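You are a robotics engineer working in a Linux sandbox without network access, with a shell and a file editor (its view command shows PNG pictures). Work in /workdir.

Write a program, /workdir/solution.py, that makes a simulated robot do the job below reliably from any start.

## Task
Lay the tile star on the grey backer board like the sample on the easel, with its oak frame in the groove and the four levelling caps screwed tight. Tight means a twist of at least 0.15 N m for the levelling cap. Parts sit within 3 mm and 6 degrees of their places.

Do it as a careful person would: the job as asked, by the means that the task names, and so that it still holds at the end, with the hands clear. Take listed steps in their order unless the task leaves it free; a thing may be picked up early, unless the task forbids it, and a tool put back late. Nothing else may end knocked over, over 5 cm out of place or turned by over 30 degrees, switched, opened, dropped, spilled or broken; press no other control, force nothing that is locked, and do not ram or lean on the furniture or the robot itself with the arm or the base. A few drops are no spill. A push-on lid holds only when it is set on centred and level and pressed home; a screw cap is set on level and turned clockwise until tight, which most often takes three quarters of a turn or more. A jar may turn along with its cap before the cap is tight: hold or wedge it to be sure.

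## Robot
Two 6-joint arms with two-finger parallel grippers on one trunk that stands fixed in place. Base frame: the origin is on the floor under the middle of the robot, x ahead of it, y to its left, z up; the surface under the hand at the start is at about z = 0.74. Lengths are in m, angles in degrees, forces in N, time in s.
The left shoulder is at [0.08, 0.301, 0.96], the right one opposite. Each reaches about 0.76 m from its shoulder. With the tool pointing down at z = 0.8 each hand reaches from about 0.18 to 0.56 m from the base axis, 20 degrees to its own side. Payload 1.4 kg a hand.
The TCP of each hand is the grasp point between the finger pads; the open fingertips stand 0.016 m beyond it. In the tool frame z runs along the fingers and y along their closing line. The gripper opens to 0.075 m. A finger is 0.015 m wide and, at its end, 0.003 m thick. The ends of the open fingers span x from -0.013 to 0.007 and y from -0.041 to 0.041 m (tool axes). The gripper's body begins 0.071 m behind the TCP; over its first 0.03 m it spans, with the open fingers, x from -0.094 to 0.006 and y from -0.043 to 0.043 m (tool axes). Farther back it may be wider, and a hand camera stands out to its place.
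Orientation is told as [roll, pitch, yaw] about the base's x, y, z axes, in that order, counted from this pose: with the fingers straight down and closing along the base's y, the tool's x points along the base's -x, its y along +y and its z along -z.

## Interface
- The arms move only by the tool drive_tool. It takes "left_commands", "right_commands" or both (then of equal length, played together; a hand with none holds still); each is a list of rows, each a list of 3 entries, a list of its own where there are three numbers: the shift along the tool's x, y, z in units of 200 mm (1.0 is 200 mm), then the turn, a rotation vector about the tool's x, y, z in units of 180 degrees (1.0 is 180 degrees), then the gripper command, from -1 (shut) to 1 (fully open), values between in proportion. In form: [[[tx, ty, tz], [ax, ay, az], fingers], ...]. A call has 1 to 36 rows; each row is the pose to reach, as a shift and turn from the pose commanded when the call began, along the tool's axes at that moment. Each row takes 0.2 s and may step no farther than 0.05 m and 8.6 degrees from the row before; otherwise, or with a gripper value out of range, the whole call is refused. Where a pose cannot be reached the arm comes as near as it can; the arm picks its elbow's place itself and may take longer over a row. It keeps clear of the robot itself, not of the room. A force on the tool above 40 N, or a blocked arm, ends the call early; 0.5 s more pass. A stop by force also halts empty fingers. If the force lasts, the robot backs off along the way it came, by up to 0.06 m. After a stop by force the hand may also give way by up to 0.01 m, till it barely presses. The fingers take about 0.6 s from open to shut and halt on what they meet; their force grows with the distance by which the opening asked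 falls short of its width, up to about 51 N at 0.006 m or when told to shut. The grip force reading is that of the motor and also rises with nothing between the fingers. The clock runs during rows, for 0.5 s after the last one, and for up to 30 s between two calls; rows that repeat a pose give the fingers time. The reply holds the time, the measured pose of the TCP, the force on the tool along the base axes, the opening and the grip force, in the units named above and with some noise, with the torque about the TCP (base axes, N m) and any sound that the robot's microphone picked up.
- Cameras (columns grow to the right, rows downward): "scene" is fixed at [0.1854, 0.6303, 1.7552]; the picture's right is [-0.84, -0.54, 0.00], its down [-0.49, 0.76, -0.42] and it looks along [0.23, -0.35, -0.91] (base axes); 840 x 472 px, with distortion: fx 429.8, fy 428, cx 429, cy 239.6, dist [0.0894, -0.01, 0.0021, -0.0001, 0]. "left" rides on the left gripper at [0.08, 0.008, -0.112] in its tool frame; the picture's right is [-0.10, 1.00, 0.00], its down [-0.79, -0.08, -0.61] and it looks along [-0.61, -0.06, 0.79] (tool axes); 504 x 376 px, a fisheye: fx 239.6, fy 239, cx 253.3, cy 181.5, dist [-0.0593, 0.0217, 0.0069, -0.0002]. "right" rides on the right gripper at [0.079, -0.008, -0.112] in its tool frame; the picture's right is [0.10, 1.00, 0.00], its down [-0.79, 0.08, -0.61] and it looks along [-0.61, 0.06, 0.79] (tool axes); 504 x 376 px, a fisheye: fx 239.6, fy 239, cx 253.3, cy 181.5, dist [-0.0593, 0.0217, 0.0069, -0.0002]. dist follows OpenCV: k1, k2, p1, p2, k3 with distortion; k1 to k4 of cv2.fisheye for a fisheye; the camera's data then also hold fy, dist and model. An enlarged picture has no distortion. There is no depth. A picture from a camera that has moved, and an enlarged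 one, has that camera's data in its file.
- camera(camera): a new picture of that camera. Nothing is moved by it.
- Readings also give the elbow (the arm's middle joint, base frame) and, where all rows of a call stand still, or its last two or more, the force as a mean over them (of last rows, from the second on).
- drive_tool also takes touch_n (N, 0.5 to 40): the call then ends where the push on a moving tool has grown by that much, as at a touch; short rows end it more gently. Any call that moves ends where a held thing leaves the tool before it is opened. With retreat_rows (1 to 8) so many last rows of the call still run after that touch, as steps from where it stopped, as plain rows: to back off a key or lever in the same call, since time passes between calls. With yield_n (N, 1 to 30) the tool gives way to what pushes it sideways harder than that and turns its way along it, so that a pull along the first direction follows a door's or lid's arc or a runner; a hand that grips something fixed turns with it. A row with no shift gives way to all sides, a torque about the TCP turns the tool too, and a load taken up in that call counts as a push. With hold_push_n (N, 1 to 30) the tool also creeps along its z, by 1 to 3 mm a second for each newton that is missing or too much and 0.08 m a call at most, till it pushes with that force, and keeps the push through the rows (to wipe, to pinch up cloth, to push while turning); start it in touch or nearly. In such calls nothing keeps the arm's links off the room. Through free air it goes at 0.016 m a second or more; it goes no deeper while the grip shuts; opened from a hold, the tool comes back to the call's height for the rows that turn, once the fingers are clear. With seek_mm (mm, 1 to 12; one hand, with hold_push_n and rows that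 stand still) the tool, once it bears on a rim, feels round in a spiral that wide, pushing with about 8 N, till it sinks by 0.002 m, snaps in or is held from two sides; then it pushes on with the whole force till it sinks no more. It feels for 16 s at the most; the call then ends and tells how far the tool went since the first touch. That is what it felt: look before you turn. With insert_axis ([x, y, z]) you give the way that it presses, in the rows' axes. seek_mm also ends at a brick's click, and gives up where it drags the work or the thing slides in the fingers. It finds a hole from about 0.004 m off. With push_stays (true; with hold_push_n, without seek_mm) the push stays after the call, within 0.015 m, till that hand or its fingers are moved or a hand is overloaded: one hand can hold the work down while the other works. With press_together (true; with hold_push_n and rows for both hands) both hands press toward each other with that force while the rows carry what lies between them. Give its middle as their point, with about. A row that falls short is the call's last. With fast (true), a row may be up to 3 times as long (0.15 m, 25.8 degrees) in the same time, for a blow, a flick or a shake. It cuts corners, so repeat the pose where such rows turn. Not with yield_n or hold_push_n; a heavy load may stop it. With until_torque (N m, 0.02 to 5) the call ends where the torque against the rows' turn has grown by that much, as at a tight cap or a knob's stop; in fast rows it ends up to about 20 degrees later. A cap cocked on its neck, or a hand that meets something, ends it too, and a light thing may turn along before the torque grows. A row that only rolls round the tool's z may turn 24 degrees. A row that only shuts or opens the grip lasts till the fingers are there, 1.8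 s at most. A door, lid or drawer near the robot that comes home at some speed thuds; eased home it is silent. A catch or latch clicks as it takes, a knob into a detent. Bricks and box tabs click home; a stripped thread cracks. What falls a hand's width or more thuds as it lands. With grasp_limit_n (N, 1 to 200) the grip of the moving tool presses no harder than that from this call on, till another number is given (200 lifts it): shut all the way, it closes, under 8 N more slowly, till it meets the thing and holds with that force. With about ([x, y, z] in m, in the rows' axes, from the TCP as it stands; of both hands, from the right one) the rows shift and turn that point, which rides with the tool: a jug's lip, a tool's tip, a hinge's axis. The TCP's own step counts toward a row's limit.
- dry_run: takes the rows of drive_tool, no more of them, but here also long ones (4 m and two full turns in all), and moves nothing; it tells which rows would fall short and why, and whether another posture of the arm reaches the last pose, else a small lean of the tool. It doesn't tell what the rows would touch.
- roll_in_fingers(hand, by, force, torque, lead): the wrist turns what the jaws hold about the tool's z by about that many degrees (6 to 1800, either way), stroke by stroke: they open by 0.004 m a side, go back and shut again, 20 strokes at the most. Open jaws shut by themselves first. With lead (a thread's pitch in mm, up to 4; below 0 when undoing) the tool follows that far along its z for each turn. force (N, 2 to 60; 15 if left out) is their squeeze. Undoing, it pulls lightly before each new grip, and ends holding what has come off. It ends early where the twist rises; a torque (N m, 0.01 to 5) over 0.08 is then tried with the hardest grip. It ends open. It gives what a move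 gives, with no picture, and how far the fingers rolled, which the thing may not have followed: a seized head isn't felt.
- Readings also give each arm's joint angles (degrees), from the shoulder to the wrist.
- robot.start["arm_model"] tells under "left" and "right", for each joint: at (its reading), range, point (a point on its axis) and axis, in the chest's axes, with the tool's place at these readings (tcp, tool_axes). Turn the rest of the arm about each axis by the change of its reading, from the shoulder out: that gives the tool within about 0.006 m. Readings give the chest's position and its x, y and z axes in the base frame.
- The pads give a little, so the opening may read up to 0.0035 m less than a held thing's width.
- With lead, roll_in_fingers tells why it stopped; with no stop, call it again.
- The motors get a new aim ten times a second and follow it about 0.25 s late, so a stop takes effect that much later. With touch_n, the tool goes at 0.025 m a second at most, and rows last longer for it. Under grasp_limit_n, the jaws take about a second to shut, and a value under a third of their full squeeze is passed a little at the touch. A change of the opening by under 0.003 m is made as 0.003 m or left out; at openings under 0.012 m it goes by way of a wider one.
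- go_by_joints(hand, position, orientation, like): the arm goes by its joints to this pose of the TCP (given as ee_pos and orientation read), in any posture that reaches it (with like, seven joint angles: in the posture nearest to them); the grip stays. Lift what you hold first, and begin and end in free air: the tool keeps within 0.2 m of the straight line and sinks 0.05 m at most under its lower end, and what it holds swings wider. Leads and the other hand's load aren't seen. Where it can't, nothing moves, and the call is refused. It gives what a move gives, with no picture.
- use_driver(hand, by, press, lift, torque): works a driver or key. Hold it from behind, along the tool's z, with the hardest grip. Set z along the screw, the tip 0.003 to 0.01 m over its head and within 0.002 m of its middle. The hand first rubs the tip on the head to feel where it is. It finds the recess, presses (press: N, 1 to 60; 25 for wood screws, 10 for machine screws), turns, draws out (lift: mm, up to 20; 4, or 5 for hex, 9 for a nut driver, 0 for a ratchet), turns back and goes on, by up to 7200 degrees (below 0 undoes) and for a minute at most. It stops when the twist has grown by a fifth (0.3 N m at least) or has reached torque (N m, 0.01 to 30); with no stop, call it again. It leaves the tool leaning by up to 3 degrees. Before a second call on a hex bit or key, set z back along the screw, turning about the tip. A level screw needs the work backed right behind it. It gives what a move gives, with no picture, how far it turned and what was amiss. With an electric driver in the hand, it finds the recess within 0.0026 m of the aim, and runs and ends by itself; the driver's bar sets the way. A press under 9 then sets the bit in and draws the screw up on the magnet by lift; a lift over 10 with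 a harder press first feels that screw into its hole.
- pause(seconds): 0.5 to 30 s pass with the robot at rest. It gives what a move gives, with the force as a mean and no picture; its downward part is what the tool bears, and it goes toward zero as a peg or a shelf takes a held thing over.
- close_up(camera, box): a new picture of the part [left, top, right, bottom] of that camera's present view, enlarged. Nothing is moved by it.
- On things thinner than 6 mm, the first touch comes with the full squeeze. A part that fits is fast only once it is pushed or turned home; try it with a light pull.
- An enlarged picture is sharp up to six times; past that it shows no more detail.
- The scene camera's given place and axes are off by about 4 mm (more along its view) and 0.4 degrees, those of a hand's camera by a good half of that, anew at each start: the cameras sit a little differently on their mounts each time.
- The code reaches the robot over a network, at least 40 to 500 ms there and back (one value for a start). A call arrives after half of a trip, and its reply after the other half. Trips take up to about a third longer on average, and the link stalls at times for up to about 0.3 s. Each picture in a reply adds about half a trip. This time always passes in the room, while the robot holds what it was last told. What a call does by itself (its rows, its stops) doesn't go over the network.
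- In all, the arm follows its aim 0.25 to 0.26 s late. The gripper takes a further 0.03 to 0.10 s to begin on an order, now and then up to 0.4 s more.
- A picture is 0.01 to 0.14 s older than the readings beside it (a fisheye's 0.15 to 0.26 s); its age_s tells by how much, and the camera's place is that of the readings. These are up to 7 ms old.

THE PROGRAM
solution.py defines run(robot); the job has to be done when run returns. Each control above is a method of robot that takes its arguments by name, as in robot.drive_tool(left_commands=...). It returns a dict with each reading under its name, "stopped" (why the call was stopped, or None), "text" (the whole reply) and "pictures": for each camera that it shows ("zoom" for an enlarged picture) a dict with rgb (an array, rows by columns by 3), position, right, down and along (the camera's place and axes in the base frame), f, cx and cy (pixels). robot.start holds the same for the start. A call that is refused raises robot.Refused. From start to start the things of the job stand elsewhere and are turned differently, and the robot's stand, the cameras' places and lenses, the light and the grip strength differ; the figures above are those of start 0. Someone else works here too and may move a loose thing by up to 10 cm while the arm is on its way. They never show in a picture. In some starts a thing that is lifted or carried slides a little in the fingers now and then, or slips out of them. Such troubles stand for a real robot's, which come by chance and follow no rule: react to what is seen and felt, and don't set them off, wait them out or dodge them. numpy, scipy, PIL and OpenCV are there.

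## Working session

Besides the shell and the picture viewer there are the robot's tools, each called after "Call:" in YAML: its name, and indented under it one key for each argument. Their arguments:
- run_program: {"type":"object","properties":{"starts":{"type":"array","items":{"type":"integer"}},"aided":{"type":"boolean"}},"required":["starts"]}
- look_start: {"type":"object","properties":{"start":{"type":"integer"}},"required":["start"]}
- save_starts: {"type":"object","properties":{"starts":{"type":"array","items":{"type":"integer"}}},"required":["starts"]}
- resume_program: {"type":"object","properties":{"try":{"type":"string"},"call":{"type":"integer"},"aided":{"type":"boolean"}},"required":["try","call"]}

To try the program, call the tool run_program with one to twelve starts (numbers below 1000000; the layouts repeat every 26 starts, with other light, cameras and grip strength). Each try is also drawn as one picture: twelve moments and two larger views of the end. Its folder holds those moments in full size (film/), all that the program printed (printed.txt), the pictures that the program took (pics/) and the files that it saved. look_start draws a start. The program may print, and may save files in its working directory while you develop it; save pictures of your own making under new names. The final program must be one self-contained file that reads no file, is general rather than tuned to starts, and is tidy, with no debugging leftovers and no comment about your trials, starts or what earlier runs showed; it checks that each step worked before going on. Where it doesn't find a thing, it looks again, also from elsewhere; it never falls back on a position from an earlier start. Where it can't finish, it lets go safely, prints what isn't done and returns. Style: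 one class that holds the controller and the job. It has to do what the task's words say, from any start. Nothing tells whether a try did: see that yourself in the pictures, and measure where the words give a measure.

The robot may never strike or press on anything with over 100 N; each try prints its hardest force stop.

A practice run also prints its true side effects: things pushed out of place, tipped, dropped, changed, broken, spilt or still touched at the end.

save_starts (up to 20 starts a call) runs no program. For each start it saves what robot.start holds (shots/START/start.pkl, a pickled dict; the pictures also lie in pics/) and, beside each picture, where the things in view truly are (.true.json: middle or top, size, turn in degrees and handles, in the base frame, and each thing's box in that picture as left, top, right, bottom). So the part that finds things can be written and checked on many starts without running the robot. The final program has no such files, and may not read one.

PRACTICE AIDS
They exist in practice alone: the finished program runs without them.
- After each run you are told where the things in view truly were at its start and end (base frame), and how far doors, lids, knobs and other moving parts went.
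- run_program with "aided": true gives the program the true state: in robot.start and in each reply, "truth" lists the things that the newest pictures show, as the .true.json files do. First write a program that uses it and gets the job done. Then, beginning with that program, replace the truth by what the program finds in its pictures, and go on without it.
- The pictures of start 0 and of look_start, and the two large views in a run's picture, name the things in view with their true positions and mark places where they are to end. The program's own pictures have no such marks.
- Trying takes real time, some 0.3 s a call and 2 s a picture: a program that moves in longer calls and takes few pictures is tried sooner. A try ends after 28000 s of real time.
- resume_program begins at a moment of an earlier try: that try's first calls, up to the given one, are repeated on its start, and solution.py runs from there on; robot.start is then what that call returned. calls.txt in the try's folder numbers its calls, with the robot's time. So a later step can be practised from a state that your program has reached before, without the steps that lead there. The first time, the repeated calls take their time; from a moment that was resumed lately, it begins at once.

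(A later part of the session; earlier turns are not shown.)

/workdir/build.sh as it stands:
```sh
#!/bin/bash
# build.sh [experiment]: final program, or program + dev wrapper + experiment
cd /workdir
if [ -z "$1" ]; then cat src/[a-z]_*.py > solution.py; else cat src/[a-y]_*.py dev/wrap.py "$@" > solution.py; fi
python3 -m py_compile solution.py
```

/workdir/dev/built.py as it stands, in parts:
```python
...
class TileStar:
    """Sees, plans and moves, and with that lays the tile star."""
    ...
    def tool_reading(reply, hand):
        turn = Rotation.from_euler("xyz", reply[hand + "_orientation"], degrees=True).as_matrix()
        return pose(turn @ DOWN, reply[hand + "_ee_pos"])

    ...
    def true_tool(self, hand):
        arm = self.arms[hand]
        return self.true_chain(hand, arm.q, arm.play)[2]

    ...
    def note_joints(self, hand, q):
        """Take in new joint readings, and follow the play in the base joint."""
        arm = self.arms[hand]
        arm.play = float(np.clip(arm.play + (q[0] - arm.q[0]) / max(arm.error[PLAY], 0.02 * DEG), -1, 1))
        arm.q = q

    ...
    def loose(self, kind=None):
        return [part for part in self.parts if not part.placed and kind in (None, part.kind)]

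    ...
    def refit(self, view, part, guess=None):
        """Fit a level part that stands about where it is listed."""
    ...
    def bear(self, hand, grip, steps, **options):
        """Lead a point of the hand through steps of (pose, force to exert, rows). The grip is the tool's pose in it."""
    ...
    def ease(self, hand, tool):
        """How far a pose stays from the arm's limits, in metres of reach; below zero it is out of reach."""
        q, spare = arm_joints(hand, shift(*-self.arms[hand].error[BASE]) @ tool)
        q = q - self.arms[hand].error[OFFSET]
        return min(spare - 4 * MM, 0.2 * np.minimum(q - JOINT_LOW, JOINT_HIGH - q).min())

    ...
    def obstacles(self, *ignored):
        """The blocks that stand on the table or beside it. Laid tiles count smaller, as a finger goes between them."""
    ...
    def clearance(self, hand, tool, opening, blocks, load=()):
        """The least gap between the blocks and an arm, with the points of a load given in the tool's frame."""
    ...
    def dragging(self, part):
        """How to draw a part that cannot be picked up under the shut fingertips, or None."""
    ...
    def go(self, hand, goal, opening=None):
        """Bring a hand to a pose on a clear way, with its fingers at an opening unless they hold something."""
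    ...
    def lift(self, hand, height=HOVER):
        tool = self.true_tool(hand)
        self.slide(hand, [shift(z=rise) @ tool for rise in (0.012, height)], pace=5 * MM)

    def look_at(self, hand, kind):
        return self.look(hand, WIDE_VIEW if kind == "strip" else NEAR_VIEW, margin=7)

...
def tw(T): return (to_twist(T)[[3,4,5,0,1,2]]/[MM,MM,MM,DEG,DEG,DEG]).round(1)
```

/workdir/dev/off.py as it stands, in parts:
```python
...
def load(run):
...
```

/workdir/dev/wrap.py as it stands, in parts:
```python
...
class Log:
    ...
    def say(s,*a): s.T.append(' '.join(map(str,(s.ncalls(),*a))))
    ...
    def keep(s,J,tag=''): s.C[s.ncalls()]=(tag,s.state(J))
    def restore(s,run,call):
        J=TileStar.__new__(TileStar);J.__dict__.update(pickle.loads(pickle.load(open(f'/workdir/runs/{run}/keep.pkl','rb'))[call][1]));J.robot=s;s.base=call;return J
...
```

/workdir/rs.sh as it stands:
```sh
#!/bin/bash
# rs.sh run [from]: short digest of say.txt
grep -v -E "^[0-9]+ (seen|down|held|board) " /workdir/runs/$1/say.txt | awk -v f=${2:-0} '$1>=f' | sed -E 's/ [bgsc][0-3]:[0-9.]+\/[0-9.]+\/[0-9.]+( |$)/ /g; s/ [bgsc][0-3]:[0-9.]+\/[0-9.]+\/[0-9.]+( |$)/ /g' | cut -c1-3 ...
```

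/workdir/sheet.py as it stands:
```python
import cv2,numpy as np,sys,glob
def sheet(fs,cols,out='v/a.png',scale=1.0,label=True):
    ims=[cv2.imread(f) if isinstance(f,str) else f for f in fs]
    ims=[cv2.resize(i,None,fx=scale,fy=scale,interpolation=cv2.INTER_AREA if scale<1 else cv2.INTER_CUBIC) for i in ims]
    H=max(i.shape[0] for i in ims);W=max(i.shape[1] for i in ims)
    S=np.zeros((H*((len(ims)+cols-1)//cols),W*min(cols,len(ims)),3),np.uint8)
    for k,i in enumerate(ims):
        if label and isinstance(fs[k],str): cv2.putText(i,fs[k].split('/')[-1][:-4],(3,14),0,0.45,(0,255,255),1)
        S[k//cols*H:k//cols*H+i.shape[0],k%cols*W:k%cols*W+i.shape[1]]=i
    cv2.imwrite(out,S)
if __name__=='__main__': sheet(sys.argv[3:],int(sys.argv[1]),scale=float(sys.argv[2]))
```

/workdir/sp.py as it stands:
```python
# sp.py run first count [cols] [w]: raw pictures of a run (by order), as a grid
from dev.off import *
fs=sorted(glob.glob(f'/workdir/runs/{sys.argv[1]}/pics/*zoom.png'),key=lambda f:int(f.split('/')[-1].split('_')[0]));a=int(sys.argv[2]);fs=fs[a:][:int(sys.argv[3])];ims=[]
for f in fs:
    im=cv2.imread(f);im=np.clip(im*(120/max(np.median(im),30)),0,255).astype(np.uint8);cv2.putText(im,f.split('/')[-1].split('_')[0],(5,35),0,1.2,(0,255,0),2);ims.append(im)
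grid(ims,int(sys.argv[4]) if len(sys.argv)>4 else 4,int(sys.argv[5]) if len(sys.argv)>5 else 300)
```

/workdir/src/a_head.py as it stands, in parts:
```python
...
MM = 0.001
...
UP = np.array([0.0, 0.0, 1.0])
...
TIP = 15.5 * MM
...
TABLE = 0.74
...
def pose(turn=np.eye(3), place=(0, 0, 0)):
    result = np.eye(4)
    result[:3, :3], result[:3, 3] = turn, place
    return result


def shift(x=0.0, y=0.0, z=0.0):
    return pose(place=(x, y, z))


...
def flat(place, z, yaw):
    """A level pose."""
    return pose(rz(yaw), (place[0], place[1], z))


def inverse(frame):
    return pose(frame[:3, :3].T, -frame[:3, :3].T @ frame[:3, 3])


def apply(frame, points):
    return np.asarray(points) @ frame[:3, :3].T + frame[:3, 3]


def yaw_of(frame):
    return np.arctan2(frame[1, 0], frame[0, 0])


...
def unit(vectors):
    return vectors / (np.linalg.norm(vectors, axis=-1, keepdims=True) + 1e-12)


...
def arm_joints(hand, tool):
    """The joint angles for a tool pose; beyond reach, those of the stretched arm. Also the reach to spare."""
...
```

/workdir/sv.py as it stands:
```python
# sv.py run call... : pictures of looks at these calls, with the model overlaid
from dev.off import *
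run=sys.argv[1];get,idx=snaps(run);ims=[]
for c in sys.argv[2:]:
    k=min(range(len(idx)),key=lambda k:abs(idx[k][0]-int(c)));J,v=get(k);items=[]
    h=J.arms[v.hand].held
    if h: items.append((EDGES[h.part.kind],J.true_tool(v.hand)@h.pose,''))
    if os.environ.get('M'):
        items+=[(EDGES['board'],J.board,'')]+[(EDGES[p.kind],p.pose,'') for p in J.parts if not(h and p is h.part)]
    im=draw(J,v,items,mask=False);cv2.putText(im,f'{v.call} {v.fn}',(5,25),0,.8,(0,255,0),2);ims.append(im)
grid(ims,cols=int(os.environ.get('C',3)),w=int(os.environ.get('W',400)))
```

Call:
run_program:
  starts: [0,1,2,3,6,7]

```text
start 0: the program ran to its end; ended at 1336 s after 572 calls; force stops 0; side effects: none; picture: runs/034_start0/film.png
truly, at the start (base frame, m): blue and white tile middle [0.385, 0.247, 0.745], turned -25.0 degrees; green and white tile middle [0.394, -0.223, 0.745], turned 17.0 degrees; oak frame strip middle [0.665, 0.238, 0.752], turned -162.0 degrees; blue and white tile middle [0.559, 0.539, 0.745], turned 28.0 degrees; green and white tile middle [0.281, -0.283, 0.745], turned 102.0 degrees; oak frame strip middle [0.637, -0.077, 0.752], turned -100.0 degrees; blue and white tile middle [0.455, 0.399, 0.745], turned -100.0 degrees; green and white tile middle [0.39, -0.137, 0.745], turned 161.0 degrees; oak frame strip middle [0.637, 0.392, 0.752], turned 81.0 degrees; blue and white tile middle [0.383, 0.566, 0.745], turned -119.0 degrees; green and white tile middle [0.528, -0.121, 0.745], turned -86.0 degrees; oak frame strip middle [0.517, -0.307, 0.752], turned 66.0 degrees; levelling cap middle [0.578, 0.429, 0.751], turned 105.0 degrees; levelling cap middle [0.316, -0.216, 0.751], turned 92.0 degrees; levelling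 cap middle [0.314, 0.311, 0.751], turned 4.0 degrees; levelling cap middle [0.379, -0.408, 0.751], turned 81.0 degrees
truly, at the end (base frame, m): blue and white tile middle [0.466, 0.121, 0.761], turned -1.0 degrees; green and white tile middle [0.404, 0.121, 0.761], turned 90.0 degrees; oak frame strip middle [0.561, 0.067, 0.763], turned 90.0 degrees; blue and white tile middle [0.526, 0.059, 0.761], turned -90.0 degrees; green and white tile middle [0.526, 0.121, 0.761], turned 0.0 degrees; oak frame strip middle [0.369, 0.053, 0.763], turned -90.0 degrees; blue and white tile middle [0.404, 0.06, 0.761], turned 90.0 degrees; green and white tile middle [0.404, -0.001, 0.761], turned -180.0 degrees; oak frame strip middle [0.46, 0.156, 0.763], turned 0.0 degrees; blue and white tile middle [0.465, -0.001, 0.761], turned 180.0 degrees; green and white tile middle [0.526, -0.001, 0.761], turned -90.0 degrees; oak frame strip middle [0.472, -0.036, 0.763], turned 0.0 degrees; levelling cap middle [0.435, 0.09, 0.777], turned -8.0 degrees; levelling cap middle [0.435, 0.029, 0.777], turned 41.0 degrees; levelling cap middle [0.496, 0.09, 0.777], turned -4.0 degrees; levelling cap middle [0.495, 0.029, 0.777], turned 88.0 degrees
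326 Setback: a part is not where it was

start 1: the program ran to its end; ended at 246 s after 99 calls; force stops 0; side effects: none; picture: runs/034_start1/film.png
truly, at the start (base frame, m): blue and white tile middle [0.496, 0.186, 0.745], turned -150.0 degrees; green and white tile middle [0.444, -0.431, 0.745], turned -164.0 degrees; oak frame strip middle [0.526, 0.399, 0.752], turned -176.0 degrees; blue and white tile middle [0.568, 0.305, 0.745], turned -58.0 degrees; green and white tile middle [0.369, -0.165, 0.745], turned -116.0 degrees; oak frame strip middle [0.714, -0.311, 0.752], turned -140.0 degrees; blue and white tile middle [0.671, -0.006, 0.745], turned -2.0 degrees; green and white tile middle [0.644, -0.181, 0.745], turned -143.0 degrees; oak frame strip middle [0.652, 0.179, 0.752], turned -13.0 degrees; blue and white tile middle [0.347, 0.119, 0.745], turned 110.0 degrees; green and white tile middle [0.334, -0.464, 0.745], turned 169.0 degrees; oak frame strip middle [0.532, -0.316, 0.752], turned -87.0 degrees; levelling cap middle [0.405, 0.258, 0.751], turned 115.0 degrees; levelling cap middle [0.375, -0.309, 0.751], turned -12.0 degrees; levelling cap middle [0.341, 0.347, 0.751], turned -102.0 degrees; levelling cap middle [0.593, -0.457, 0.751], turned -91.0 degrees
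truly, at the end (base frame, m): blue and white tile middle [0.452, 0.01, 0.761], turned 90.0 degrees; green and white tile middle [0.444, -0.431, 0.745], turned -164.0 degrees; oak frame strip middle [0.526, 0.399, 0.752], turned -176.0 degrees; blue and white tile middle [0.515, 0.073, 0.761], turned 0.0 degrees; green and white tile middle [0.369, -0.165, 0.745], turned -116.0 degrees; oak frame strip middle [0.714, -0.311, 0.752], turned -140.0 degrees; blue and white tile middle [0.671, -0.006, 0.745], turned -2.0 degrees; green and white tile middle [0.644, -0.181, 0.745], turned -143.0 degrees; oak frame strip middle [0.652, 0.179, 0.752], turned -13.0 degrees; blue and white tile middle [0.514, -0.051, 0.761], turned 180.0 degrees; green and white tile middle [0.334, -0.464, 0.745], turned 169.0 degrees; oak frame strip middle [0.532, -0.316, 0.752], turned -87.0 degrees; levelling cap middle [0.405, 0.258, 0.751], turned 115.0 degrees; levelling cap middle [0.375, -0.309, 0.751], turned -12.0 degrees; levelling cap middle [0.341, 0.347, 0.751], turned -102.0 degrees; levelling cap middle [0.593, -0.457, 0.751], turned -91.0 degrees
98 Setback: there is no clear way
98 Setback: there is no clear way
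98 Setback: there is no clear way
98 Setback: there is no clear way
98 Setback: there is no clear way
98 Setback: there is no clear way
98 Setback: there is no clear way
98 Not finished: too much went wrong

start 2: the program ran to its end; ended at 544 s after 244 calls; force stops 0; side effects: none; picture: runs/034_start2/film.png
truly, at the start (base frame, m): blue and white tile middle [0.425, 0.371, 0.745], turned 33.0 degrees; green and white tile middle [0.295, -0.182, 0.745], turned 19.0 degrees; oak frame strip middle [0.443, 0.196, 0.752], turned -85.0 degrees; blue and white tile middle [0.269, -0.03, 0.745], turned 108.0 degrees; green and white tile middle [0.523, -0.26, 0.745], turned 135.0 degrees; oak frame strip middle [0.413, -0.545, 0.752], turned -26.0 degrees; blue and white tile middle [0.751, 0.12, 0.745], turned -132.0 degrees; green and white tile middle [0.383, -0.269, 0.745], turned 177.0 degrees; oak frame strip middle [0.544, 0.134, 0.752], turned -100.0 degrees; blue and white tile middle [0.359, 0.244, 0.745], turned 46.0 degrees; green and white tile middle [0.53, -0.396, 0.745], turned -55.0 degrees; oak frame strip middle [0.647, -0.3, 0.752], turned -69.0 degrees; levelling cap middle [0.407, 0.062, 0.751], turned 154.0 degrees; levelling cap middle [0.61, -0.449, 0.751], turned 139.0 degrees; levelling cap middle [0.331, 0.368, 0.751], turned 55.0 degrees; levelling cap middle [0.286, -0.49, 0.751], turned -13.0 degrees
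truly, at the end (base frame, m): blue and white tile middle [0.466, -0.027, 0.761], turned 0.0 degrees; green and white tile middle [0.4, -0.03, 0.761], turned 90.0 degrees; oak frame strip middle [0.443, 0.196, 0.752], turned -85.0 degrees; blue and white tile middle [0.402, -0.091, 0.761], turned 91.0 degrees; green and white tile middle [0.529, -0.151, 0.761], turned -90.0 degrees; oak frame strip middle [0.478, -0.493, 0.746], turned 0.0 degrees; blue and white tile middle [0.464, -0.151, 0.761], turned 179.0 degrees; green and white tile middle [0.4, -0.151, 0.761], turned -180.0 degrees; oak frame strip middle [0.544, 0.134, 0.752], turned -100.0 degrees; blue and white tile middle [0.528, -0.091, 0.761], turned -92.0 degrees; green and white tile middle [0.526, -0.026, 0.761], turned 1.0 degrees; oak frame strip middle [0.647, -0.3, 0.752], turned -69.0 degrees; levelling cap middle [0.407, 0.062, 0.751], turned 154.0 degrees; levelling cap middle [0.61, -0.449, 0.751], turned 139.0 degrees; levelling cap middle [0.331, 0.368, 0.751], turned 55.0 degrees; levelling cap middle [0.286, -0.49, 0.751], turned -13.0 degrees
116 Setback: the fingers did not get hold
130 Setback: the fingers did not get hold
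191 Setback: a part slipped out of the fingers
226 Setback: a part slipped out of the fingers
233 Setback: a part is not where it was
238 Setback: a part is not where it was
243 Setback: a part is not where it was
243 Not finished: too much went wrong

start 3: the program ran to its end; ended at 552 s after 236 calls; force stops 0; side effects: none; picture: runs/034_start3/film.png
truly, at the start (base frame, m): blue and white tile middle [0.339, 0.148, 0.745], turned 143.0 degrees; green and white tile middle [0.3, -0.077, 0.745], turned -43.0 degrees; oak frame strip middle [0.505, 0.23, 0.752], turned -90.0 degrees; blue and white tile middle [0.554, 0.422, 0.745], turned -93.0 degrees; green and white tile middle [0.398, -0.344, 0.745], turned 76.0 degrees; oak frame strip middle [0.484, -0.288, 0.752], turned 100.0 degrees; blue and white tile middle [0.291, 0.012, 0.745], turned -83.0 degrees; green and white tile middle [0.4, -0.244, 0.745], turned -149.0 degrees; oak frame strip middle [0.723, 0.265, 0.752], turned -7.0 degrees; blue and white tile middle [0.444, 0.314, 0.745], turned 132.0 degrees; green and white tile middle [0.501, -0.499, 0.745], turned -109.0 degrees; oak frame strip middle [0.698, -0.211, 0.752], turned -31.0 degrees; levelling cap middle [0.271, 0.329, 0.751], turned 112.0 degrees; levelling cap middle [0.299, -0.273, 0.751], turned 64.0 degrees; levelling cap middle [0.606, 0.182, 0.751], turned 110.0 degrees; levelling cap middle [0.623, -0.396, 0.751], turned 101.0 degrees
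truly, at the end (base frame, m): blue and white tile middle [0.404, -0.04, 0.761], turned 90.0 degrees; green and white tile middle [0.525, 0.021, 0.761], turned 0.0 degrees; oak frame strip middle [0.561, -0.033, 0.763], turned -90.0 degrees; blue and white tile middle [0.464, 0.023, 0.761], turned 0.0 degrees; green and white tile middle [0.404, -0.101, 0.761], turned 180.0 degrees; oak frame strip middle [0.472, -0.136, 0.763], turned 180.0 degrees; blue and white tile middle [0.465, -0.101, 0.761], turned 180.0 degrees; green and white tile middle [0.526, -0.101, 0.761], turned -90.0 degrees; oak frame strip middle [0.369, -0.047, 0.763], turned -90.0 degrees; blue and white tile middle [0.526, -0.04, 0.761], turned -90.0 degrees; green and white tile middle [0.404, 0.021, 0.761], turned 90.0 degrees; oak frame strip middle [0.698, -0.211, 0.752], turned -31.0 degrees; levelling cap middle [0.271, 0.329, 0.751], turned 112.0 degrees; levelling cap middle [0.299, -0.273, 0.751], turned 64.0 degrees; levelling cap middle [0.606, 0.182, 0.751], turned 110.0 degrees; levelling cap middle [0.623, -0.396, 0.751], turned 101.0 degrees
233 Setback: the fingers did not get hold
235 Setback: there is no clear way
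235 Setback: there is no clear way
235 Setback: there is no clear way
235 Setback: there is no clear way
235 Setback: there is no clear way
235 Setback: there is no clear way
235 Not finished: too much went wrong

start 6: the program ran to its end; ended at 1684 s after 745 calls; force stops 0; side effects: none; picture: runs/034_start6/film.png
truly, at the start (base frame, m): blue and white tile middle [0.399, 0.101, 0.745], turned -67.0 degrees; green and white tile middle [0.677, -0.318, 0.745], turned 90.0 degrees; oak frame strip middle [0.589, 0.252, 0.752], turned -96.0 degrees; blue and white tile middle [0.48, 0.445, 0.745], turned -53.0 degrees; green and white tile middle [0.43, -0.2, 0.745], turned -173.0 degrees; oak frame strip middle [0.589, -0.23, 0.752], turned -85.0 degrees; blue and white tile middle [0.598, 0.464, 0.745], turned 175.0 degrees; green and white tile middle [0.565, -0.489, 0.745], turned 55.0 degrees; oak frame strip middle [0.753, 0.26, 0.752], turned 105.0 degrees; blue and white tile middle [0.393, 0.234, 0.745], turned -133.0 degrees; green and white tile middle [0.51, -0.315, 0.745], turned 13.0 degrees; oak frame strip middle [0.712, -0.116, 0.752], turned -95.0 degrees; levelling cap middle [0.515, 0.268, 0.751], turned -56.0 degrees; levelling cap middle [0.557, -0.404, 0.751], turned 49.0 degrees; levelling cap middle [0.393, 0.356, 0.751], turned 122.0 degrees; levelling cap middle [0.404, -0.299, 0.751], turned 148.0 degrees
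truly, at the end (base frame, m): blue and white tile middle [0.627, 0.01, 0.761], turned -90.0 degrees; green and white tile middle [0.626, 0.07, 0.761], turned -1.0 degrees; oak frame strip middle [0.661, 0.017, 0.763], turned -90.0 degrees; blue and white tile middle [0.565, 0.071, 0.761], turned 0.0 degrees; green and white tile middle [0.504, -0.051, 0.761], turned 180.0 degrees; oak frame strip middle [0.572, -0.086, 0.763], turned -180.0 degrees; blue and white tile middle [0.566, -0.051, 0.761], turned -180.0 degrees; green and white tile middle [0.505, 0.071, 0.761], turned 90.0 degrees; oak frame strip middle [0.559, 0.106, 0.763], turned 180.0 degrees; blue and white tile middle [0.504, 0.01, 0.761], turned 90.0 degrees; green and white tile middle [0.627, -0.051, 0.761], turned -90.0 degrees; oak frame strip middle [0.469, 0.003, 0.763], turned -90.0 degrees; levelling cap middle [0.595, 0.04, 0.777], turned -84.0 degrees; levelling cap middle [0.535, -0.021, 0.777], turned 76.0 degrees; levelling cap middle [0.535, 0.04, 0.777], turned 70.0 degrees; levelling cap middle [0.595, -0.021, 0.777], turned 94.0 degrees
259 Setback: the part does not go home
278 Setback: the part has slid too far in the fingers
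291 Setback: the part has slid too far in the fingers
553 Setback: a part is not where it was

start 7: the program ran to its end; ended at 268 s after 99 calls; force stops 0; side effects: none; picture: runs/034_start7/film.png
truly, at the start (base frame, m): blue and white tile middle [0.35, -0.082, 0.745], turned -136.0 degrees; green and white tile middle [0.397, -0.346, 0.745], turned -36.0 degrees; oak frame strip middle [0.753, 0.233, 0.752], turned -84.0 degrees; blue and white tile middle [0.366, 0.274, 0.745], turned -153.0 degrees; green and white tile middle [0.471, -0.228, 0.745], turned -161.0 degrees; oak frame strip middle [0.554, -0.277, 0.752], turned -77.0 degrees; blue and white tile middle [0.669, -0.073, 0.745], turned -89.0 degrees; green and white tile middle [0.325, -0.197, 0.745], turned 101.0 degrees; oak frame strip middle [0.621, 0.246, 0.752], turned -86.0 degrees; blue and white tile middle [0.455, 0.455, 0.745], turned -45.0 degrees; green and white tile middle [0.583, -0.488, 0.745], turned -65.0 degrees; oak frame strip middle [0.705, -0.304, 0.752], turned 118.0 degrees; levelling cap middle [0.498, 0.336, 0.751], turned 116.0 degrees; levelling cap middle [0.398, -0.422, 0.751], turned -95.0 degrees; levelling cap middle [0.523, 0.12, 0.751], turned -159.0 degrees; levelling cap middle [0.479, -0.378, 0.751], turned -90.0 degrees
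truly, at the end (base frame, m): blue and white tile middle [0.515, -0.103, 0.761], turned -180.0 degrees; green and white tile middle [0.397, -0.346, 0.745], turned -36.0 degrees; oak frame strip middle [0.753, 0.233, 0.752], turned -84.0 degrees; blue and white tile middle [0.452, -0.04, 0.761], turned 90.0 degrees; green and white tile middle [0.471, -0.228, 0.745], turned -161.0 degrees; oak frame strip middle [0.554, -0.277, 0.752], turned -77.0 degrees; blue and white tile middle [0.669, -0.073, 0.745], turned -89.0 degrees; green and white tile middle [0.325, -0.197, 0.745], turned 101.0 degrees; oak frame strip middle [0.621, 0.246, 0.752], turned -86.0 degrees; blue and white tile middle [0.515, 0.023, 0.761], turned -1.0 degrees; green and white tile middle [0.583, -0.488, 0.745], turned -65.0 degrees; oak frame strip middle [0.705, -0.304, 0.752], turned 118.0 degrees; levelling cap middle [0.498, 0.336, 0.751], turned 116.0 degrees; levelling cap middle [0.398, -0.422, 0.751], turned -95.0 degrees; levelling cap middle [0.523, 0.12, 0.751], turned -159.0 degrees; levelling cap middle [0.479, -0.378, 0.751], turned -90.0 degrees
98 Setback: there is no clear way
98 Setback: there is no clear way
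98 Setback: there is no clear way
98 Setback: there is no clear way
98 Setback: there is no clear way
98 Setback: there is no clear way
98 Setback: there is no clear way
98 Not finished: too much went wrong
```

```bash
cd /workdir && echo "== 1"; ./rs.sh 034_start1 90; echo "== 7"; ./rs.sh 034_start7 90; echo "== 3"; ./rs.sh 034_start3 225; echo "== 2"; ./rs.sh 034_start2 100; echo "== 6"; ./rs.sh 034_start6 235 | head -12; cat dev/off.py | head -60
```

```text
== 1

91 SEAT blue 3 right 20 0 1.6 | miss [-3.7 -1.2 -0.8 -0.1 0.4 0.3] | END b3:0.98/1.0/1.6[-1.2 -0.6 -0.5 0.3 -0.4 -0. ]
98 DRAG blue [ 0.67 -0.02] [ 0.67 -0.12] 45 7.5
98 !! Setback: there is no clear way
98 DRAG blue [ 0.67 -0.02] [ 0.67 -0.12] 45 7.5
98 !! Setback: there is no clear way
98 DRAG blue [ 0.67 -0.02] [ 0.67 -0.12] 45 7.5
98 !! Setback: there is no clear way
98 DRAG blue [ 0.67 -0.02] [ 0.67 -0.12] 45 7.5
98 !! Setback: there is no clear way
98 DRAG blue [ 0.67 -0.02] [ 0.67 -0.12] 45 7.5
98 !! Setback: there is no clear way
98 DRAG blue [ 0.67 -0.02] [ 0.67 -0.12] 45 7.5
98 !! Setback: there is no clear way
98 DRAG blue [ 0.67 -0.02] [ 0.67 -0.12] 45 7.5
98 !! Setback: there is no clear way
98 !! Not finished: too much went wrong
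== 7

91 SEAT blue 3 right 28 0 1.2 | miss [-3. -1.1 -0.1 -0. -0. 0.3] | END b3:0.93/1.0/2.0[ 1.9 -0.1 0. 0.2 -0. 0. ]
98 DRAG blue [ 0.67 -0.07] [ 0.63 -0.25] 35 7.2
98 !! Setback: there is no clear way
98 DRAG blue [ 0.67 -0.07] [ 0.63 -0.25] 35 7.2
98 !! Setback: there is no clear way
98 DRAG blue [ 0.67 -0.07] [ 0.63 -0.25] 35 7.2
98 !! Setback: there is no clear way
98 DRAG blue [ 0.67 -0.07] [ 0.63 -0.25] 35 7.2
98 !! Setback: there is no clear way
98 DRAG blue [ 0.67 -0.07] [ 0.63 -0.25] 35 7.2
98 !! Setback: there is no clear way
98 DRAG blue [ 0.67 -0.07] [ 0.63 -0.25] 35 7.2
98 !! Setback: there is no clear way
98 DRAG blue [ 0.67 -0.07] [ 0.63 -0.25] 35 7.2
98 !! Setback: there is no clear way
98 !! Not finished: too much went wrong
== 3
 | END b3:0.96/0.9/1.3 s2:0.85/0.9/1.3[ 0.8 -0. -0.4 0.3 0.3 0.1]
233 !! Setback: the fingers did not get hold
235 !! Setback: there is no clear way
235 !! Setback: there is no clear way
235 !! Setback: there is no clear way
235 !! Setback: there is no clear way
235 !! Setback: there is no clear way
235 !! Setback: there is no clear way
235 !! Not finished: too much went wrong
== 2
 | drag 0.91 0.93 [ 8.5 -1.8 -5.1 0. 0. -0.5]
104 DRAG blue [0.74 0.13] [0.64 0.15] 45 1.6 | drag 0.91 0.91 [ 3.2 0.3 -5.1 0. 0. -0.1]
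110 STAGE blue [0.73 0.13] [0.5  0.38] 9.2
116 !! Setback: the fingers did not get hold
118 DRAG blue [0.73 0.13] [0.65 0.18] 45 1.5 | drag 0.97 0.96 [ 3.6 2.9 -5.5 0. 0. 0.3]
124 STAGE blue [0.73 0.13] [0.5  0.38] 8.7
130 !! Setback: the fingers did not get hold
132 STAGE blue [0.73 0.13] [0.5  0.38] 8.9
149 SEAT blue 3 left 42 0 1.7 | miss [-0.8 1.4 0.9 0.3 -0.4 -0.1] | END b3:0.96/1.0/0.7[-0.3 -0.1 0.2 0.7 0.5 -0.3]
163 SEAT green 2 right 0 0 1.2 | miss [ 1.6 0. -1. -0.1 -0.4 -0.3] | END g2:0.98/1.0/3.9[ 3.8 -0.5 -0.2 0.1 -0.1 -0. ]
176 SEAT green 1 right 0 0 1.2 | miss [-0.2 1. -1.2 -0.1 0.2 0.3] | END g1:0.97/1.0/4.5[-0.1 4.4 -0.6 -0.4 0.5 0.1]
189 STOP stopped in row 8 (right hand): the held thing left the tool; the commanded pose is now the measured one []
189 SEAT green 3 right 10 0 1.3
191 !! Setback: a part slipped out of the fingers
199 SEAT green 3 right 10 0 1.3 | miss [ 0.7 0.1 0.6 0.4 0. -0.1] | END g3:0.98/1.0/2.9[-0.9 2.6 -0.7 0.2 -0.3 0.1]
212 SEAT green 0 right 28 0 1.3 | miss [ 1.1 1.3 0.2 0.4 -0.4 0.3] | END g0:0.98/1.0/4.2[ 0.8 3.6 -0.7 -0.2 -0.1 0.9]
225 SEAT strip 0 right 28 5 2.4
226 !! Setback: a part slipped out of the fingers
233 !! Setback: a part is not where it was
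238 !! Setback: a part is not where it was
243 !! Setback: a part is not where it was
243 !! Not finished: too much went wrong
== 6
 | END g0:0.95/1.0/4.0[ 0.2 3.7 0.2 -0.1 -0.6 0.4]
243 SEAT strip 3 right 20 5 2.2 | miss [-0.6 -2.3 5. -0.3 0.2 0.2] | miss [-0.8 -2.8 3.6 -0.3 0.2 -0.1] | miss [-0.5 -2.7 4.1 -0.4 0.2 -0.1]
259 !! Setback: the part does not go home
269 INSPECT b0:0.96/1.0/1.4,0.96/0.9/1.6 b1:0.96/1.0/2.9,0.96/1.0/2.1 b2:0.98/1.0/1.5,0.97/1.0/1.7 b3:0.97/1.0/1.1,0.95/0.9/0.5 g0:0.97/0.9/4.1,0.96/1.0/4.2 g1:0.97/1.0/2.8,0.98/1.0/1.9 g2:0.97/1.0/1.0,0.89/0.9/0.9 g3:0.94/0.8/1.2,0.93/0.8/1.0 s0:0.88/0.5/1.1,0.88/0.5/1.6
276 SEAT strip 3 right 20 5 2.2
278 !! Setback: the part has slid too far in the fingers
289 SEAT strip 3 right 20 5 2.2
291 !! Setback: the part has slid too far in the fingers
302 SEAT strip 3 right 20 5 2.2 | miss [ 0.4 -2.7 1.4 0.2 -0.2 -0.2] | END b3:0.98/1.0/1.9 s0:0.90/0.5/1.3 s3:0.90/0.9/1.6[ 1.2 0.2 -0.7 -0.1 0.1 0.1]
317 SEAT strip 2 right 28 5 1.2 | miss [ 0.3 -1.7 3.1 0.1 -0.3 0. ] | END b3:0.98/0.8/2.0 s2:0.90/0.8/1.2[-0.7 -0. -0.3 0. -0.4 0. ]
333 SEAT strip 1 left 28 5 1.7 | miss [-1.8 -1.9 -0.1 0.1 0.4 0.1] | END b3:0.98/0.9/0.8 s1:0.84/0.9/0.9[ 0.4 -0.4 0.3 -0. 0.2 -0. ]
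346 INSPECT b0:0.97/1.0/0.8,0.97/0.9/1.3 b1:0.96/1.0/0.7,0.97/0.8/1.2 b2:0.98/0.8/0.4,0.97/1.0/0.9 b3:0.97/1.0/1.7,0.94/1.0/0.9 g0:0.95/0.8/1.2,0.98/0.8/1.0 g1:0.89/0.8/2.5,0.97/0.8/0.6 g2:0.86/0.8/0.6,0.88/0.9/0.4 g3:0.93/0.8/0.8,0.93/0.8/1.0 s0:0.84/0.5/0.5,0.84/0.5/1.2 s1:0.88/0.7/2.1,0.88/0.7/0.4 s2:0.91/0.7/0.7,0.90/0.6/1.0
# offline helpers: build the class from src and feed it logged pictures
import sys,glob,os,pickle,json,time
sys.path.insert(0,'/workdir')
from sheet import sheet
_src=''.join(open(f).read() for f in sorted(glob.glob('/workdir/src/[a-y]_*.py')))
open('/workdir/dev/built.py','w').write(_src+'\ndef tw(T): return (to_twist(T)[[3,4,5,0,1,2]]/[MM,MM,MM,DEG,DEG,DEG]).round(1)\n')
from dev.built import *
np.set_printoptions(precision=4,suppress=True,linewidth=200)
def load(run):
    run=(glob.glob(f'/workdir/runs/{run}') or sorted(glob.glob(f'/workdir/runs/{run}*')))[0]
    L=pickle.load(open(run+'/log.pkl','rb'))
    fs=[f for f in sorted(glob.glob(run+'/pics/*.png'),key=lambda f:int(f.split('/')[-1].split('_')[0])) if '/000_' not in f]
    k=0
    for n,a,r in L[1:]:
        for c,p in r.get('pictures',{}).items():
            p['file']=fs[k];k+=1
    return L
class Fake:
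    def __init__(s,L): s.start=L[0][2];s.next=None
    def say(s,*a): s.said=a
    def keep(s,*a): pass
    Refused=KeyError
    def close_up(s,**k):
        p=dict(s.next);p['rgb']=cv2.imread(p['file'])[:,:,::-1].copy();return {'pictures':{'zoom':p}}
def views(run):
    L=load(run);rb=Fake(L);J=TileStar(rb);V=[]
    for n,a,r in L[1:]:
        for h in SIDE:
            if h+'_ee_pos' in r: J.note_joints(h,arm_joints(h,J.tool_reading(r,h))[0]);J.arms[h].opening=r[h+'_opening']
        if n=='close_up' and a['camera'] in SIDE:
            rb.next=r['pictures']['zoom'];v=J.look(a['camera']);v.file=rb.next['file'];V.append(v)
    return J,V
def truth(s):
    T={}
    for f in glob.glob(f'/workdir/shots/{s%26}/pics/*.true.json'):
        for t in json.load(open(f))['things']: T[tuple(t['centre'])]=t
    return [({'b':'blue','g':'green','o':'strip','l':'cap'}[t['name'][0]],np.array(t['centre']),t['yaw']) for t in T.values()]
def draw(J,v,items,mask=True):
    im=np.clip(v.rgb*1.15,0,255).astype(np.uint8)[:,:,::-1].copy()
    if mask: im[cv2.morphologyEx(v.free,cv2.MORPH_GRADIENT,np.ones((2,2),np.uint8))>0]=(255,128,0)
    for E,T,txt in items:
        X=apply(inverse(J.camera_of(v))@T,E[:,0]);u=J.project(v,X)
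        for p in u[X[:,2]>.02]: cv2.circle(im,tuple(np.round(np.clip(p,-999,999)*8).astype(int).tolist()),8,(0,255,255),-1,cv2.LINE_AA,3)
        cv2.putText(im,txt,tuple(np.clip(u.mean(0),5,470).astype(int).tolist()),0,0.5,(255,0,255),1)
    return im
def tagged(run):
    J,V=views(run);L=load(run);tags=[a['tag'] for n,a,r in L if n=='note' and 'tag' in a]
    for v,t in zip(V,tags): v.tag=t
    return J,V
def recal(J,V):
    for v in V:
        if v.tag=='board0':
            f=J.spot_board(v)
            if J.board is None: J.board=pose(rz(yaw_of(f.pose)),[*f.pose[:2,3],0.757])
            J.add_sighting(v,f);J.calibrate(5)
        if v.tag=='board':
            f=J.fit(v,EDGES['board'],J.board,[2*DEG]*3+[8*MM]*3,reach=10*MM)
            if f.score>0.7: J.add_sighting(v,f);J.calibrate()
        if v.tag=='finger': J.fit_fingers(v)
        if v.tag=='easel' and J.easel is None: J.easel=J.spot_easel(v).pose
```

```bash
cd /workdir && cat > t41.py <<'EOF'
from dev.off import *
def rest(run,call):
    C=pickle.load(open(f'/workdir/runs/{run}/keep.pkl','rb'));J=TileStar.__new__(TileStar);J.__dict__.update(pickle.loads(C[call][1]));J.robot=SimpleNamespace(say=lambda *a:None);return J
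if __name__=='__main__':
  for run,call in (('034_start1',98),('034_start7',98)):
    J=rest(run,call);p=J.loose('blue')[0];w=J.dragging(p);g=shift(z=0.02)@p.pose@w.grip;h=w.hand
    B=J.obstacles();print(run,h,'goal',g[:3,3],'clr shut',J.clearance(h,g,0,B),'open',J.clearance(h,g,J.arms[h].opening,B),J.arms[h].opening,'start',J.clearance(h,J.true_tool(h),J.arms[h].opening,B),J.ease(h,g))
  J=rest('034_start3',235);print(J.doubts,[ (p.kind,p.pose[:3,3]) for p in J.loose('strip')]);h='right';print(J.true_tool(h),J.arms[h].opening,J.clearance(h,J.true_tool(h),J.arms[h].opening,J.obstacles()),J.ease(h,J.true_tool(h)))
EOF
OMP_NUM_THREADS=1 python3 t41.py; grep -E "^2(2[5-9]|3[0-9]) " runs/034_start3/say.txt | cut -c1-150 | head; grep -E "^(9[0-9]|1[0-3][0-9]) " runs/034_start2/say.txt | cut -c1-150; M=1 python3 sv.py 034_start2 100 106 112 120 126 134
```

```text
034_start1 right goal [ 0.6593 -0.0311  0.783 ] clr shut 0.01992928932188132 open -0.001319269452774381 0.0601 start 0.023223296388128332 0.053707357668070554
034_start7 right goal [ 0.6636 -0.0858  0.7844] clr shut 0.019942642356364896 open -0.0007495864195292808 0.0591 start 0.025237414193885546 0.032567200080736936
[] [('strip', array([ 0.6936, -0.2062,  0.74  ]))]
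[[-0.863  -0.1508  0.4822  0.6137]
 [-0.132   0.9886  0.073  -0.2183]
 [-0.4877 -0.0007 -0.873   0.8736]
 [ 0.      0.      0.      1.    ]] 0.0746 0.06886424358551531 0.03401087889993776
226 board 0.74 0.35 [-2.6 -0.6 -0.7 -0.3  0.3 -0.1]
226 END b0:0.96/0.6/2.3 b1:0.96/0.8/1.7 b2:0.97/0.8/1.4 b3:0.96/0.9/1.3 g1:0.98/0.8/0.9 g2:0.95/0.7/0.6 g3:0.92/1.0/1.4 s2:0.85/0.9/1.3[ 0.8 -0.  -0.4
229 seen 0.83 1.0 [-1.2 -2.7 -2.6  0.   0.  -0.1]
231 down [ 3.  -0.9  8.1]
233 !! Setback: the fingers did not get hold
235 !! Setback: there is no clear way
235 !! Setback: there is no clear way
235 !! Setback: there is no clear way
235 !! Setback: there is no clear way
235 !! Setback: there is no clear way
91 SEAT blue 0 left 47 0 2.4
93 held 0.89 0.89 [-0.4  0.1  0.5  0.5 -0.4  0.1]
93 board 0.8 0.4 [-0.4 -1.7 -0.7 -0.4  0.5 -0.2]
95 miss [-2.4 -3.5  0.4 -0.3  0.  -0.3]
98 board 0.78 0.4 [-1.4 -2.  -0.6 -0.3  0.7 -0.1]
98 END b0:0.81/0.7/2.3[ 0.7 -2.  -0.1  0.3 -0.7 -0.2]
98 DRAG blue [0.74 0.13] [0.63 0.16] 45 1.7
100 drag 0.91 0.93 [ 8.5 -1.8 -5.1  0.   0.  -0.5]
104 DRAG blue [0.74 0.13] [0.64 0.15] 45 1.6
106 drag 0.91 0.91 [ 3.2  0.3 -5.1  0.   0.  -0.1]
110 STAGE blue [0.73 0.13] [0.5  0.38] 9.2
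112 seen 0.95 1.0 [ 2.6  0.6 -9.1  0.   0.  -0.1]
114 down [0.4 0.2 3.4]
116 !! Setback: the fingers did not get hold
118 DRAG blue [0.73 0.13] [0.65 0.18] 45 1.5
120 drag 0.97 0.96 [ 3.6  2.9 -5.5  0.   0.   0.3]
124 STAGE blue [0.73 0.13] [0.5  0.38] 8.7
126 seen 0.95 1.0 [ 5.2  1.4 -4.8  0.   0.   0.6]
128 down [ 1.  -0.1  3.1]
130 !! Setback: the fingers did not get hold
132 STAGE blue [0.73 0.13] [0.5  0.38] 8.9
134 seen 0.96 1.0 [ 2.9  1.4 -4.7  0.   0.   0.2]
136 down [ 2.3 -0.2  1. ]
```

View /workdir/v/a.png

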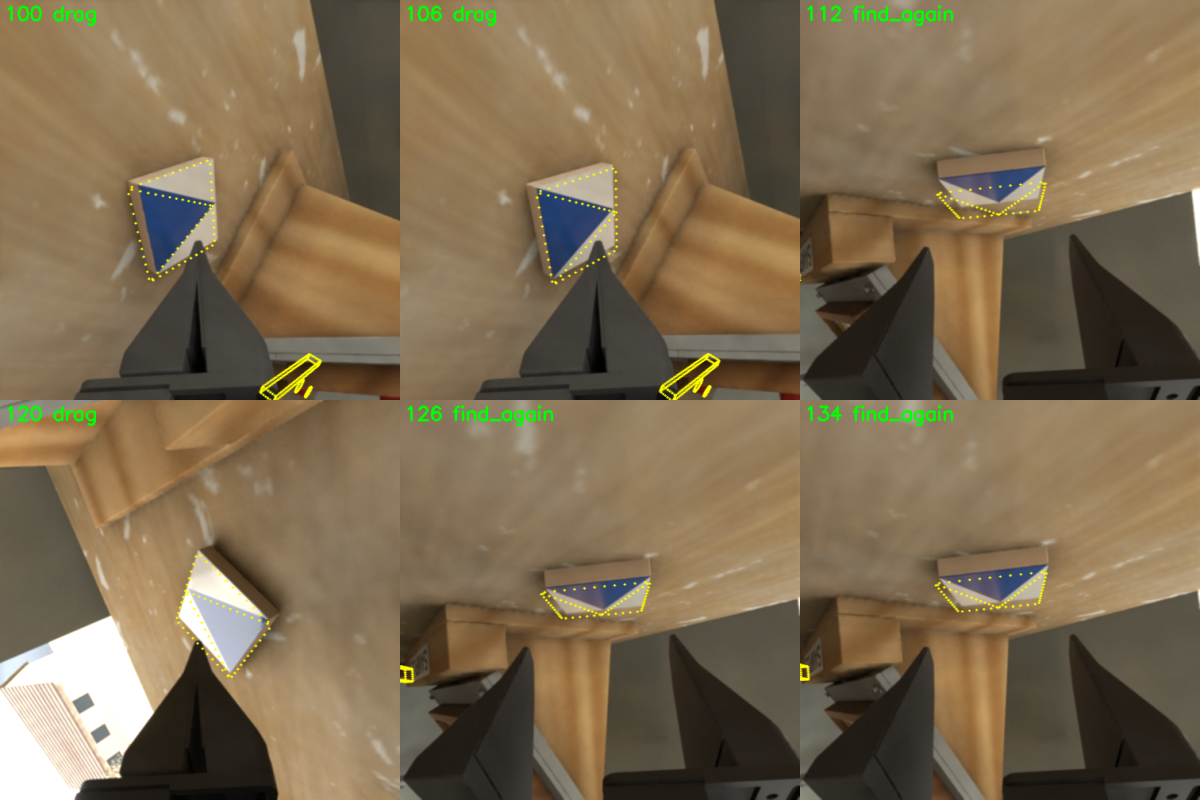

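```bash
cd /workdir && cat > t42.py <<'EOF'
from t41 import *
run='034_start2';L=[l for l in load(run) if l[0]!='note'];J=rest(run,98);h='left'
for c in range(99,124):
    n,a,r=L[c]
    if h+'_ee_pos' in r:
        J.note_joints(h,arm_joints(h,J.tool_reading(r,h))[0]);T=J.true_tool(h)
        tips=apply(T,list(product((-5*MM,6.1*MM),(-2.9*MM,2.9*MM),(TIP,))));lo=tips[tips[:,2].argmin()]
        print(c,n,len(a.get(h+'_commands',[])),(lo/MM).round(1),r[h+'_contact_force'],round(J.ease(h,T)/MM),r['stopped'])
EOF
OMP_NUM_THREADS=1 python3 t42.py
```

```text
99 drive_tool 30 [728.5 122.6 770. ] [-2.5, 0.4, 0.9] 28 None
101 drive_tool 29 [621.3 160.9 735.6] [-0.1, 0.2, -0.6] 30 None
102 drive_tool 7 [620.  161.5 758.8] [1.0, -0.4, -1.4] 30 None
103 drive_tool 31 [573.2 164.  873. ] [2.7, -1.1, 0.2] 17 None
105 drive_tool 27 [733.6 135.9 769.5] [-3.4, 1.0, 0.8] 30 None
107 drive_tool 26 [634.4 159.9 736.4] [0.3, -0.5, -3.4] 31 None
108 drive_tool 7 [633.3 160.3 759.4] [1.3, -0.8, -0.6] 31 None
109 drive_tool 27 [578.4 171.4 873.9] [5.8, -0.2, 1.6] 39 None
111 drive_tool 10 [719.6 141.9 778.9] [10.1, -2.8, -2.5] 1 None
113 drive_tool 7 [725.3 143.7 744.1] [-0.2, 0.5, -0.8] -2 None
114 drive_tool 5 [721.3 139.  737.3] [3.0, 1.3, 1.4] -1 None
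115 drive_tool 2 [721.2 139.2 737.1] [1.9, 0.1, 1.0] -1 None
116 drive_tool 9 [721.2 138.9 777.1] [-5.5, 1.3, 0.4] -1 None
117 drive_tool 9 [649.2 146.5 852.4] [-0.6, -0.1, -1.6] 16 None
119 drive_tool 21 [724.5 139.8 770.5] [-8.6, 0.1, 1.3] 33 None
121 drive_tool 26 [637.6 177.9 735.7] [-0.2, -1.1, -0.6] 119 None
122 drive_tool 7 [638.3 177.7 760.2] [2.4, -0.1, -0.8] 119 None
123 drive_tool 21 [583.9 193.2 869.1] [2.8, -0.5, 1.2] 39 None
```

```bash
cd /workdir && cat > dev/e23.py <<'EOF'
def main(rb):
    J=rb.restore('034_start2',98);part=J.loose('blue')[0]
    way=J.dragging(part);hand=way.hand;before=part.pose
    for F,n in ((1.5,2),(3,2),(6,2),(12,2)):
        J.go(hand,shift(z=0.02)@part.pose@way.grip,0.0)
        found=J.refit(J.look_at(hand,part.kind),part);start=found.pose
        rb.say('at',round(found.score,2),tw(inverse(before)@start))
        part.pose=flat(start[:2,3],TABLE,yaw_of(start))
        a=start@shift(*way.point*[0,0,1]);d=unit((way.poses[1]-way.poses[0])[:3,3])
        b=shift(*d*0.016)@a
        r=J.bear(hand,shift(*-way.point)@way.grip,[(shift(z=0.006)@a,0*UP,4),(a,-F*UP,4),(a,-F*UP,2)])
        rb.say('pressed',F,r[hand+'_contact_force'],tw(inverse(a)@J.true_tool(hand)@inverse(shift(*-way.point)@way.grip)))
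        J.look_at(hand,'blue')
        r=J.bear(hand,shift(*-way.point)@way.grip,[(b,0.6*F*d-F*UP,6),(b,0.6*F*d-F*UP,2)])
        rb.say('drawn',F,r[hand+'_contact_force'],tw(inverse(a)@J.true_tool(hand)@inverse(shift(*-way.point)@way.grip)))
        J.look_at(hand,'blue')
        J.lift(hand,0.025)
    J.go(hand,shift(z=0.02)@part.pose@way.grip,0.0)
    found=J.refit(J.look_at(hand,part.kind),part);rb.say('at',round(found.score,2),tw(inverse(before)@found.pose))
EOF
./build.sh dev/e23.py
```

```text
(no output)
```

Call:
resume_program:
  try: "034_start2"
  call: 98

```text
start 2: the program ran to its end; ended at 228 s after 31 calls; force stops 0; side effects: none; picture: runs/035_start2/film.png
truly, at the start (base frame, m): blue and white tile middle [0.425, 0.371, 0.745], turned 33.0 degrees; green and white tile middle [0.295, -0.182, 0.745], turned 19.0 degrees; oak frame strip middle [0.443, 0.196, 0.752], turned -85.0 degrees; blue and white tile middle [0.269, -0.03, 0.745], turned 108.0 degrees; green and white tile middle [0.523, -0.26, 0.745], turned 135.0 degrees; oak frame strip middle [0.413, -0.545, 0.752], turned -26.0 degrees; blue and white tile middle [0.751, 0.12, 0.745], turned -132.0 degrees; green and white tile middle [0.383, -0.269, 0.745], turned 177.0 degrees; oak frame strip middle [0.544, 0.134, 0.752], turned -100.0 degrees; blue and white tile middle [0.359, 0.244, 0.745], turned 46.0 degrees; green and white tile middle [0.53, -0.396, 0.745], turned -55.0 degrees; oak frame strip middle [0.647, -0.3, 0.752], turned -69.0 degrees; levelling cap middle [0.407, 0.062, 0.751], turned 154.0 degrees; levelling cap middle [0.61, -0.449, 0.751], turned 139.0 degrees; levelling cap middle [0.331, 0.368, 0.751], turned 55.0 degrees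; levelling cap middle [0.286, -0.49, 0.751], turned -13.0 degrees
truly, at the end (base frame, m): blue and white tile middle [0.464, -0.027, 0.761], turned 0.0 degrees; green and white tile middle [0.295, -0.182, 0.745], turned 19.0 degrees; oak frame strip middle [0.443, 0.196, 0.752], turned -85.0 degrees; blue and white tile middle [0.402, -0.091, 0.761], turned 91.0 degrees; green and white tile middle [0.523, -0.26, 0.745], turned 135.0 degrees; oak frame strip middle [0.413, -0.545, 0.752], turned -26.0 degrees; blue and white tile middle [0.748, 0.121, 0.745], turned -133.0 degrees; green and white tile middle [0.383, -0.269, 0.745], turned 177.0 degrees; oak frame strip middle [0.544, 0.134, 0.752], turned -100.0 degrees; blue and white tile middle [0.527, -0.09, 0.761], turned -90.0 degrees; green and white tile middle [0.53, -0.396, 0.745], turned -55.0 degrees; oak frame strip middle [0.647, -0.3, 0.752], turned -69.0 degrees; levelling cap middle [0.407, 0.062, 0.751], turned 154.0 degrees; levelling cap middle [0.61, -0.449, 0.751], turned 139.0 degrees; levelling cap middle [0.331, 0.368, 0.751], turned 55.0 degrees; levelling cap middle [0.286, -0.49, 0.751], turned -13.0 degrees
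```

```bash
cd /workdir && cat runs/035*/say.txt; python3 sp.py 035_start2 0 12 6 200
```

```text
100 at 0.91 [ 8.4 -1.4 -5.2  0.   0.  -0.5]
101 pressed 1.5 [-3.0, 0.6, 2.0] [ 1.1  0.5 -0.1  0.3 -0.1 -0. ]
103 drawn 1.5 [3.4, -1.3, 1.4] [-13.3  -6.9   0.    0.   -0.7  -0.1]
107 at 0.9 [ 4.2 -0.9 -7.9  0.   0.  -0.7]
108 pressed 3 [-2.2, 1.3, 4.4] [ 3.1  1.4  1.6  0.6 -1.1 -0.3]
110 drawn 3 [2.6, 0.0, 3.0] [-11.7  -5.9   1.4   0.5  -1.    0.4]
114 at 0.9 [ 3.5  0.3 -4.9  0.   0.  -1. ]
115 pressed 6 [-3.1, 0.0, 5.4] [ 1.2  0.5 -2.8  0.1 -0.8  0.1]
117 drawn 6 [5.1, -1.3, 4.9] [-13.6  -6.   -3.2   0.6  -1.2   0.2]
121 at 0.9 [ 4.5 -0.8 -5.2  0.   0.  -1.2]
122 STOP stopped in row 11 (left hand): the arm was blocked; the commanded pose is now the measured one []
122 pressed 12 [-4.7, 0.7, 0.8] [ 7.3  3.3  3.5  1.2 -2.8  0.2]
124 STOP stopped in row 9 (left hand): the arm was blocked; the commanded pose is now the measured one []
124 drawn 12 [-10.1, 2.3, 3.6] [-10.3  -7.6   0.    0.9  -3.1   0.3]
129 at 0.91 [ 4.5 -0.2 -5.2  0.   0.  -1.2]
```

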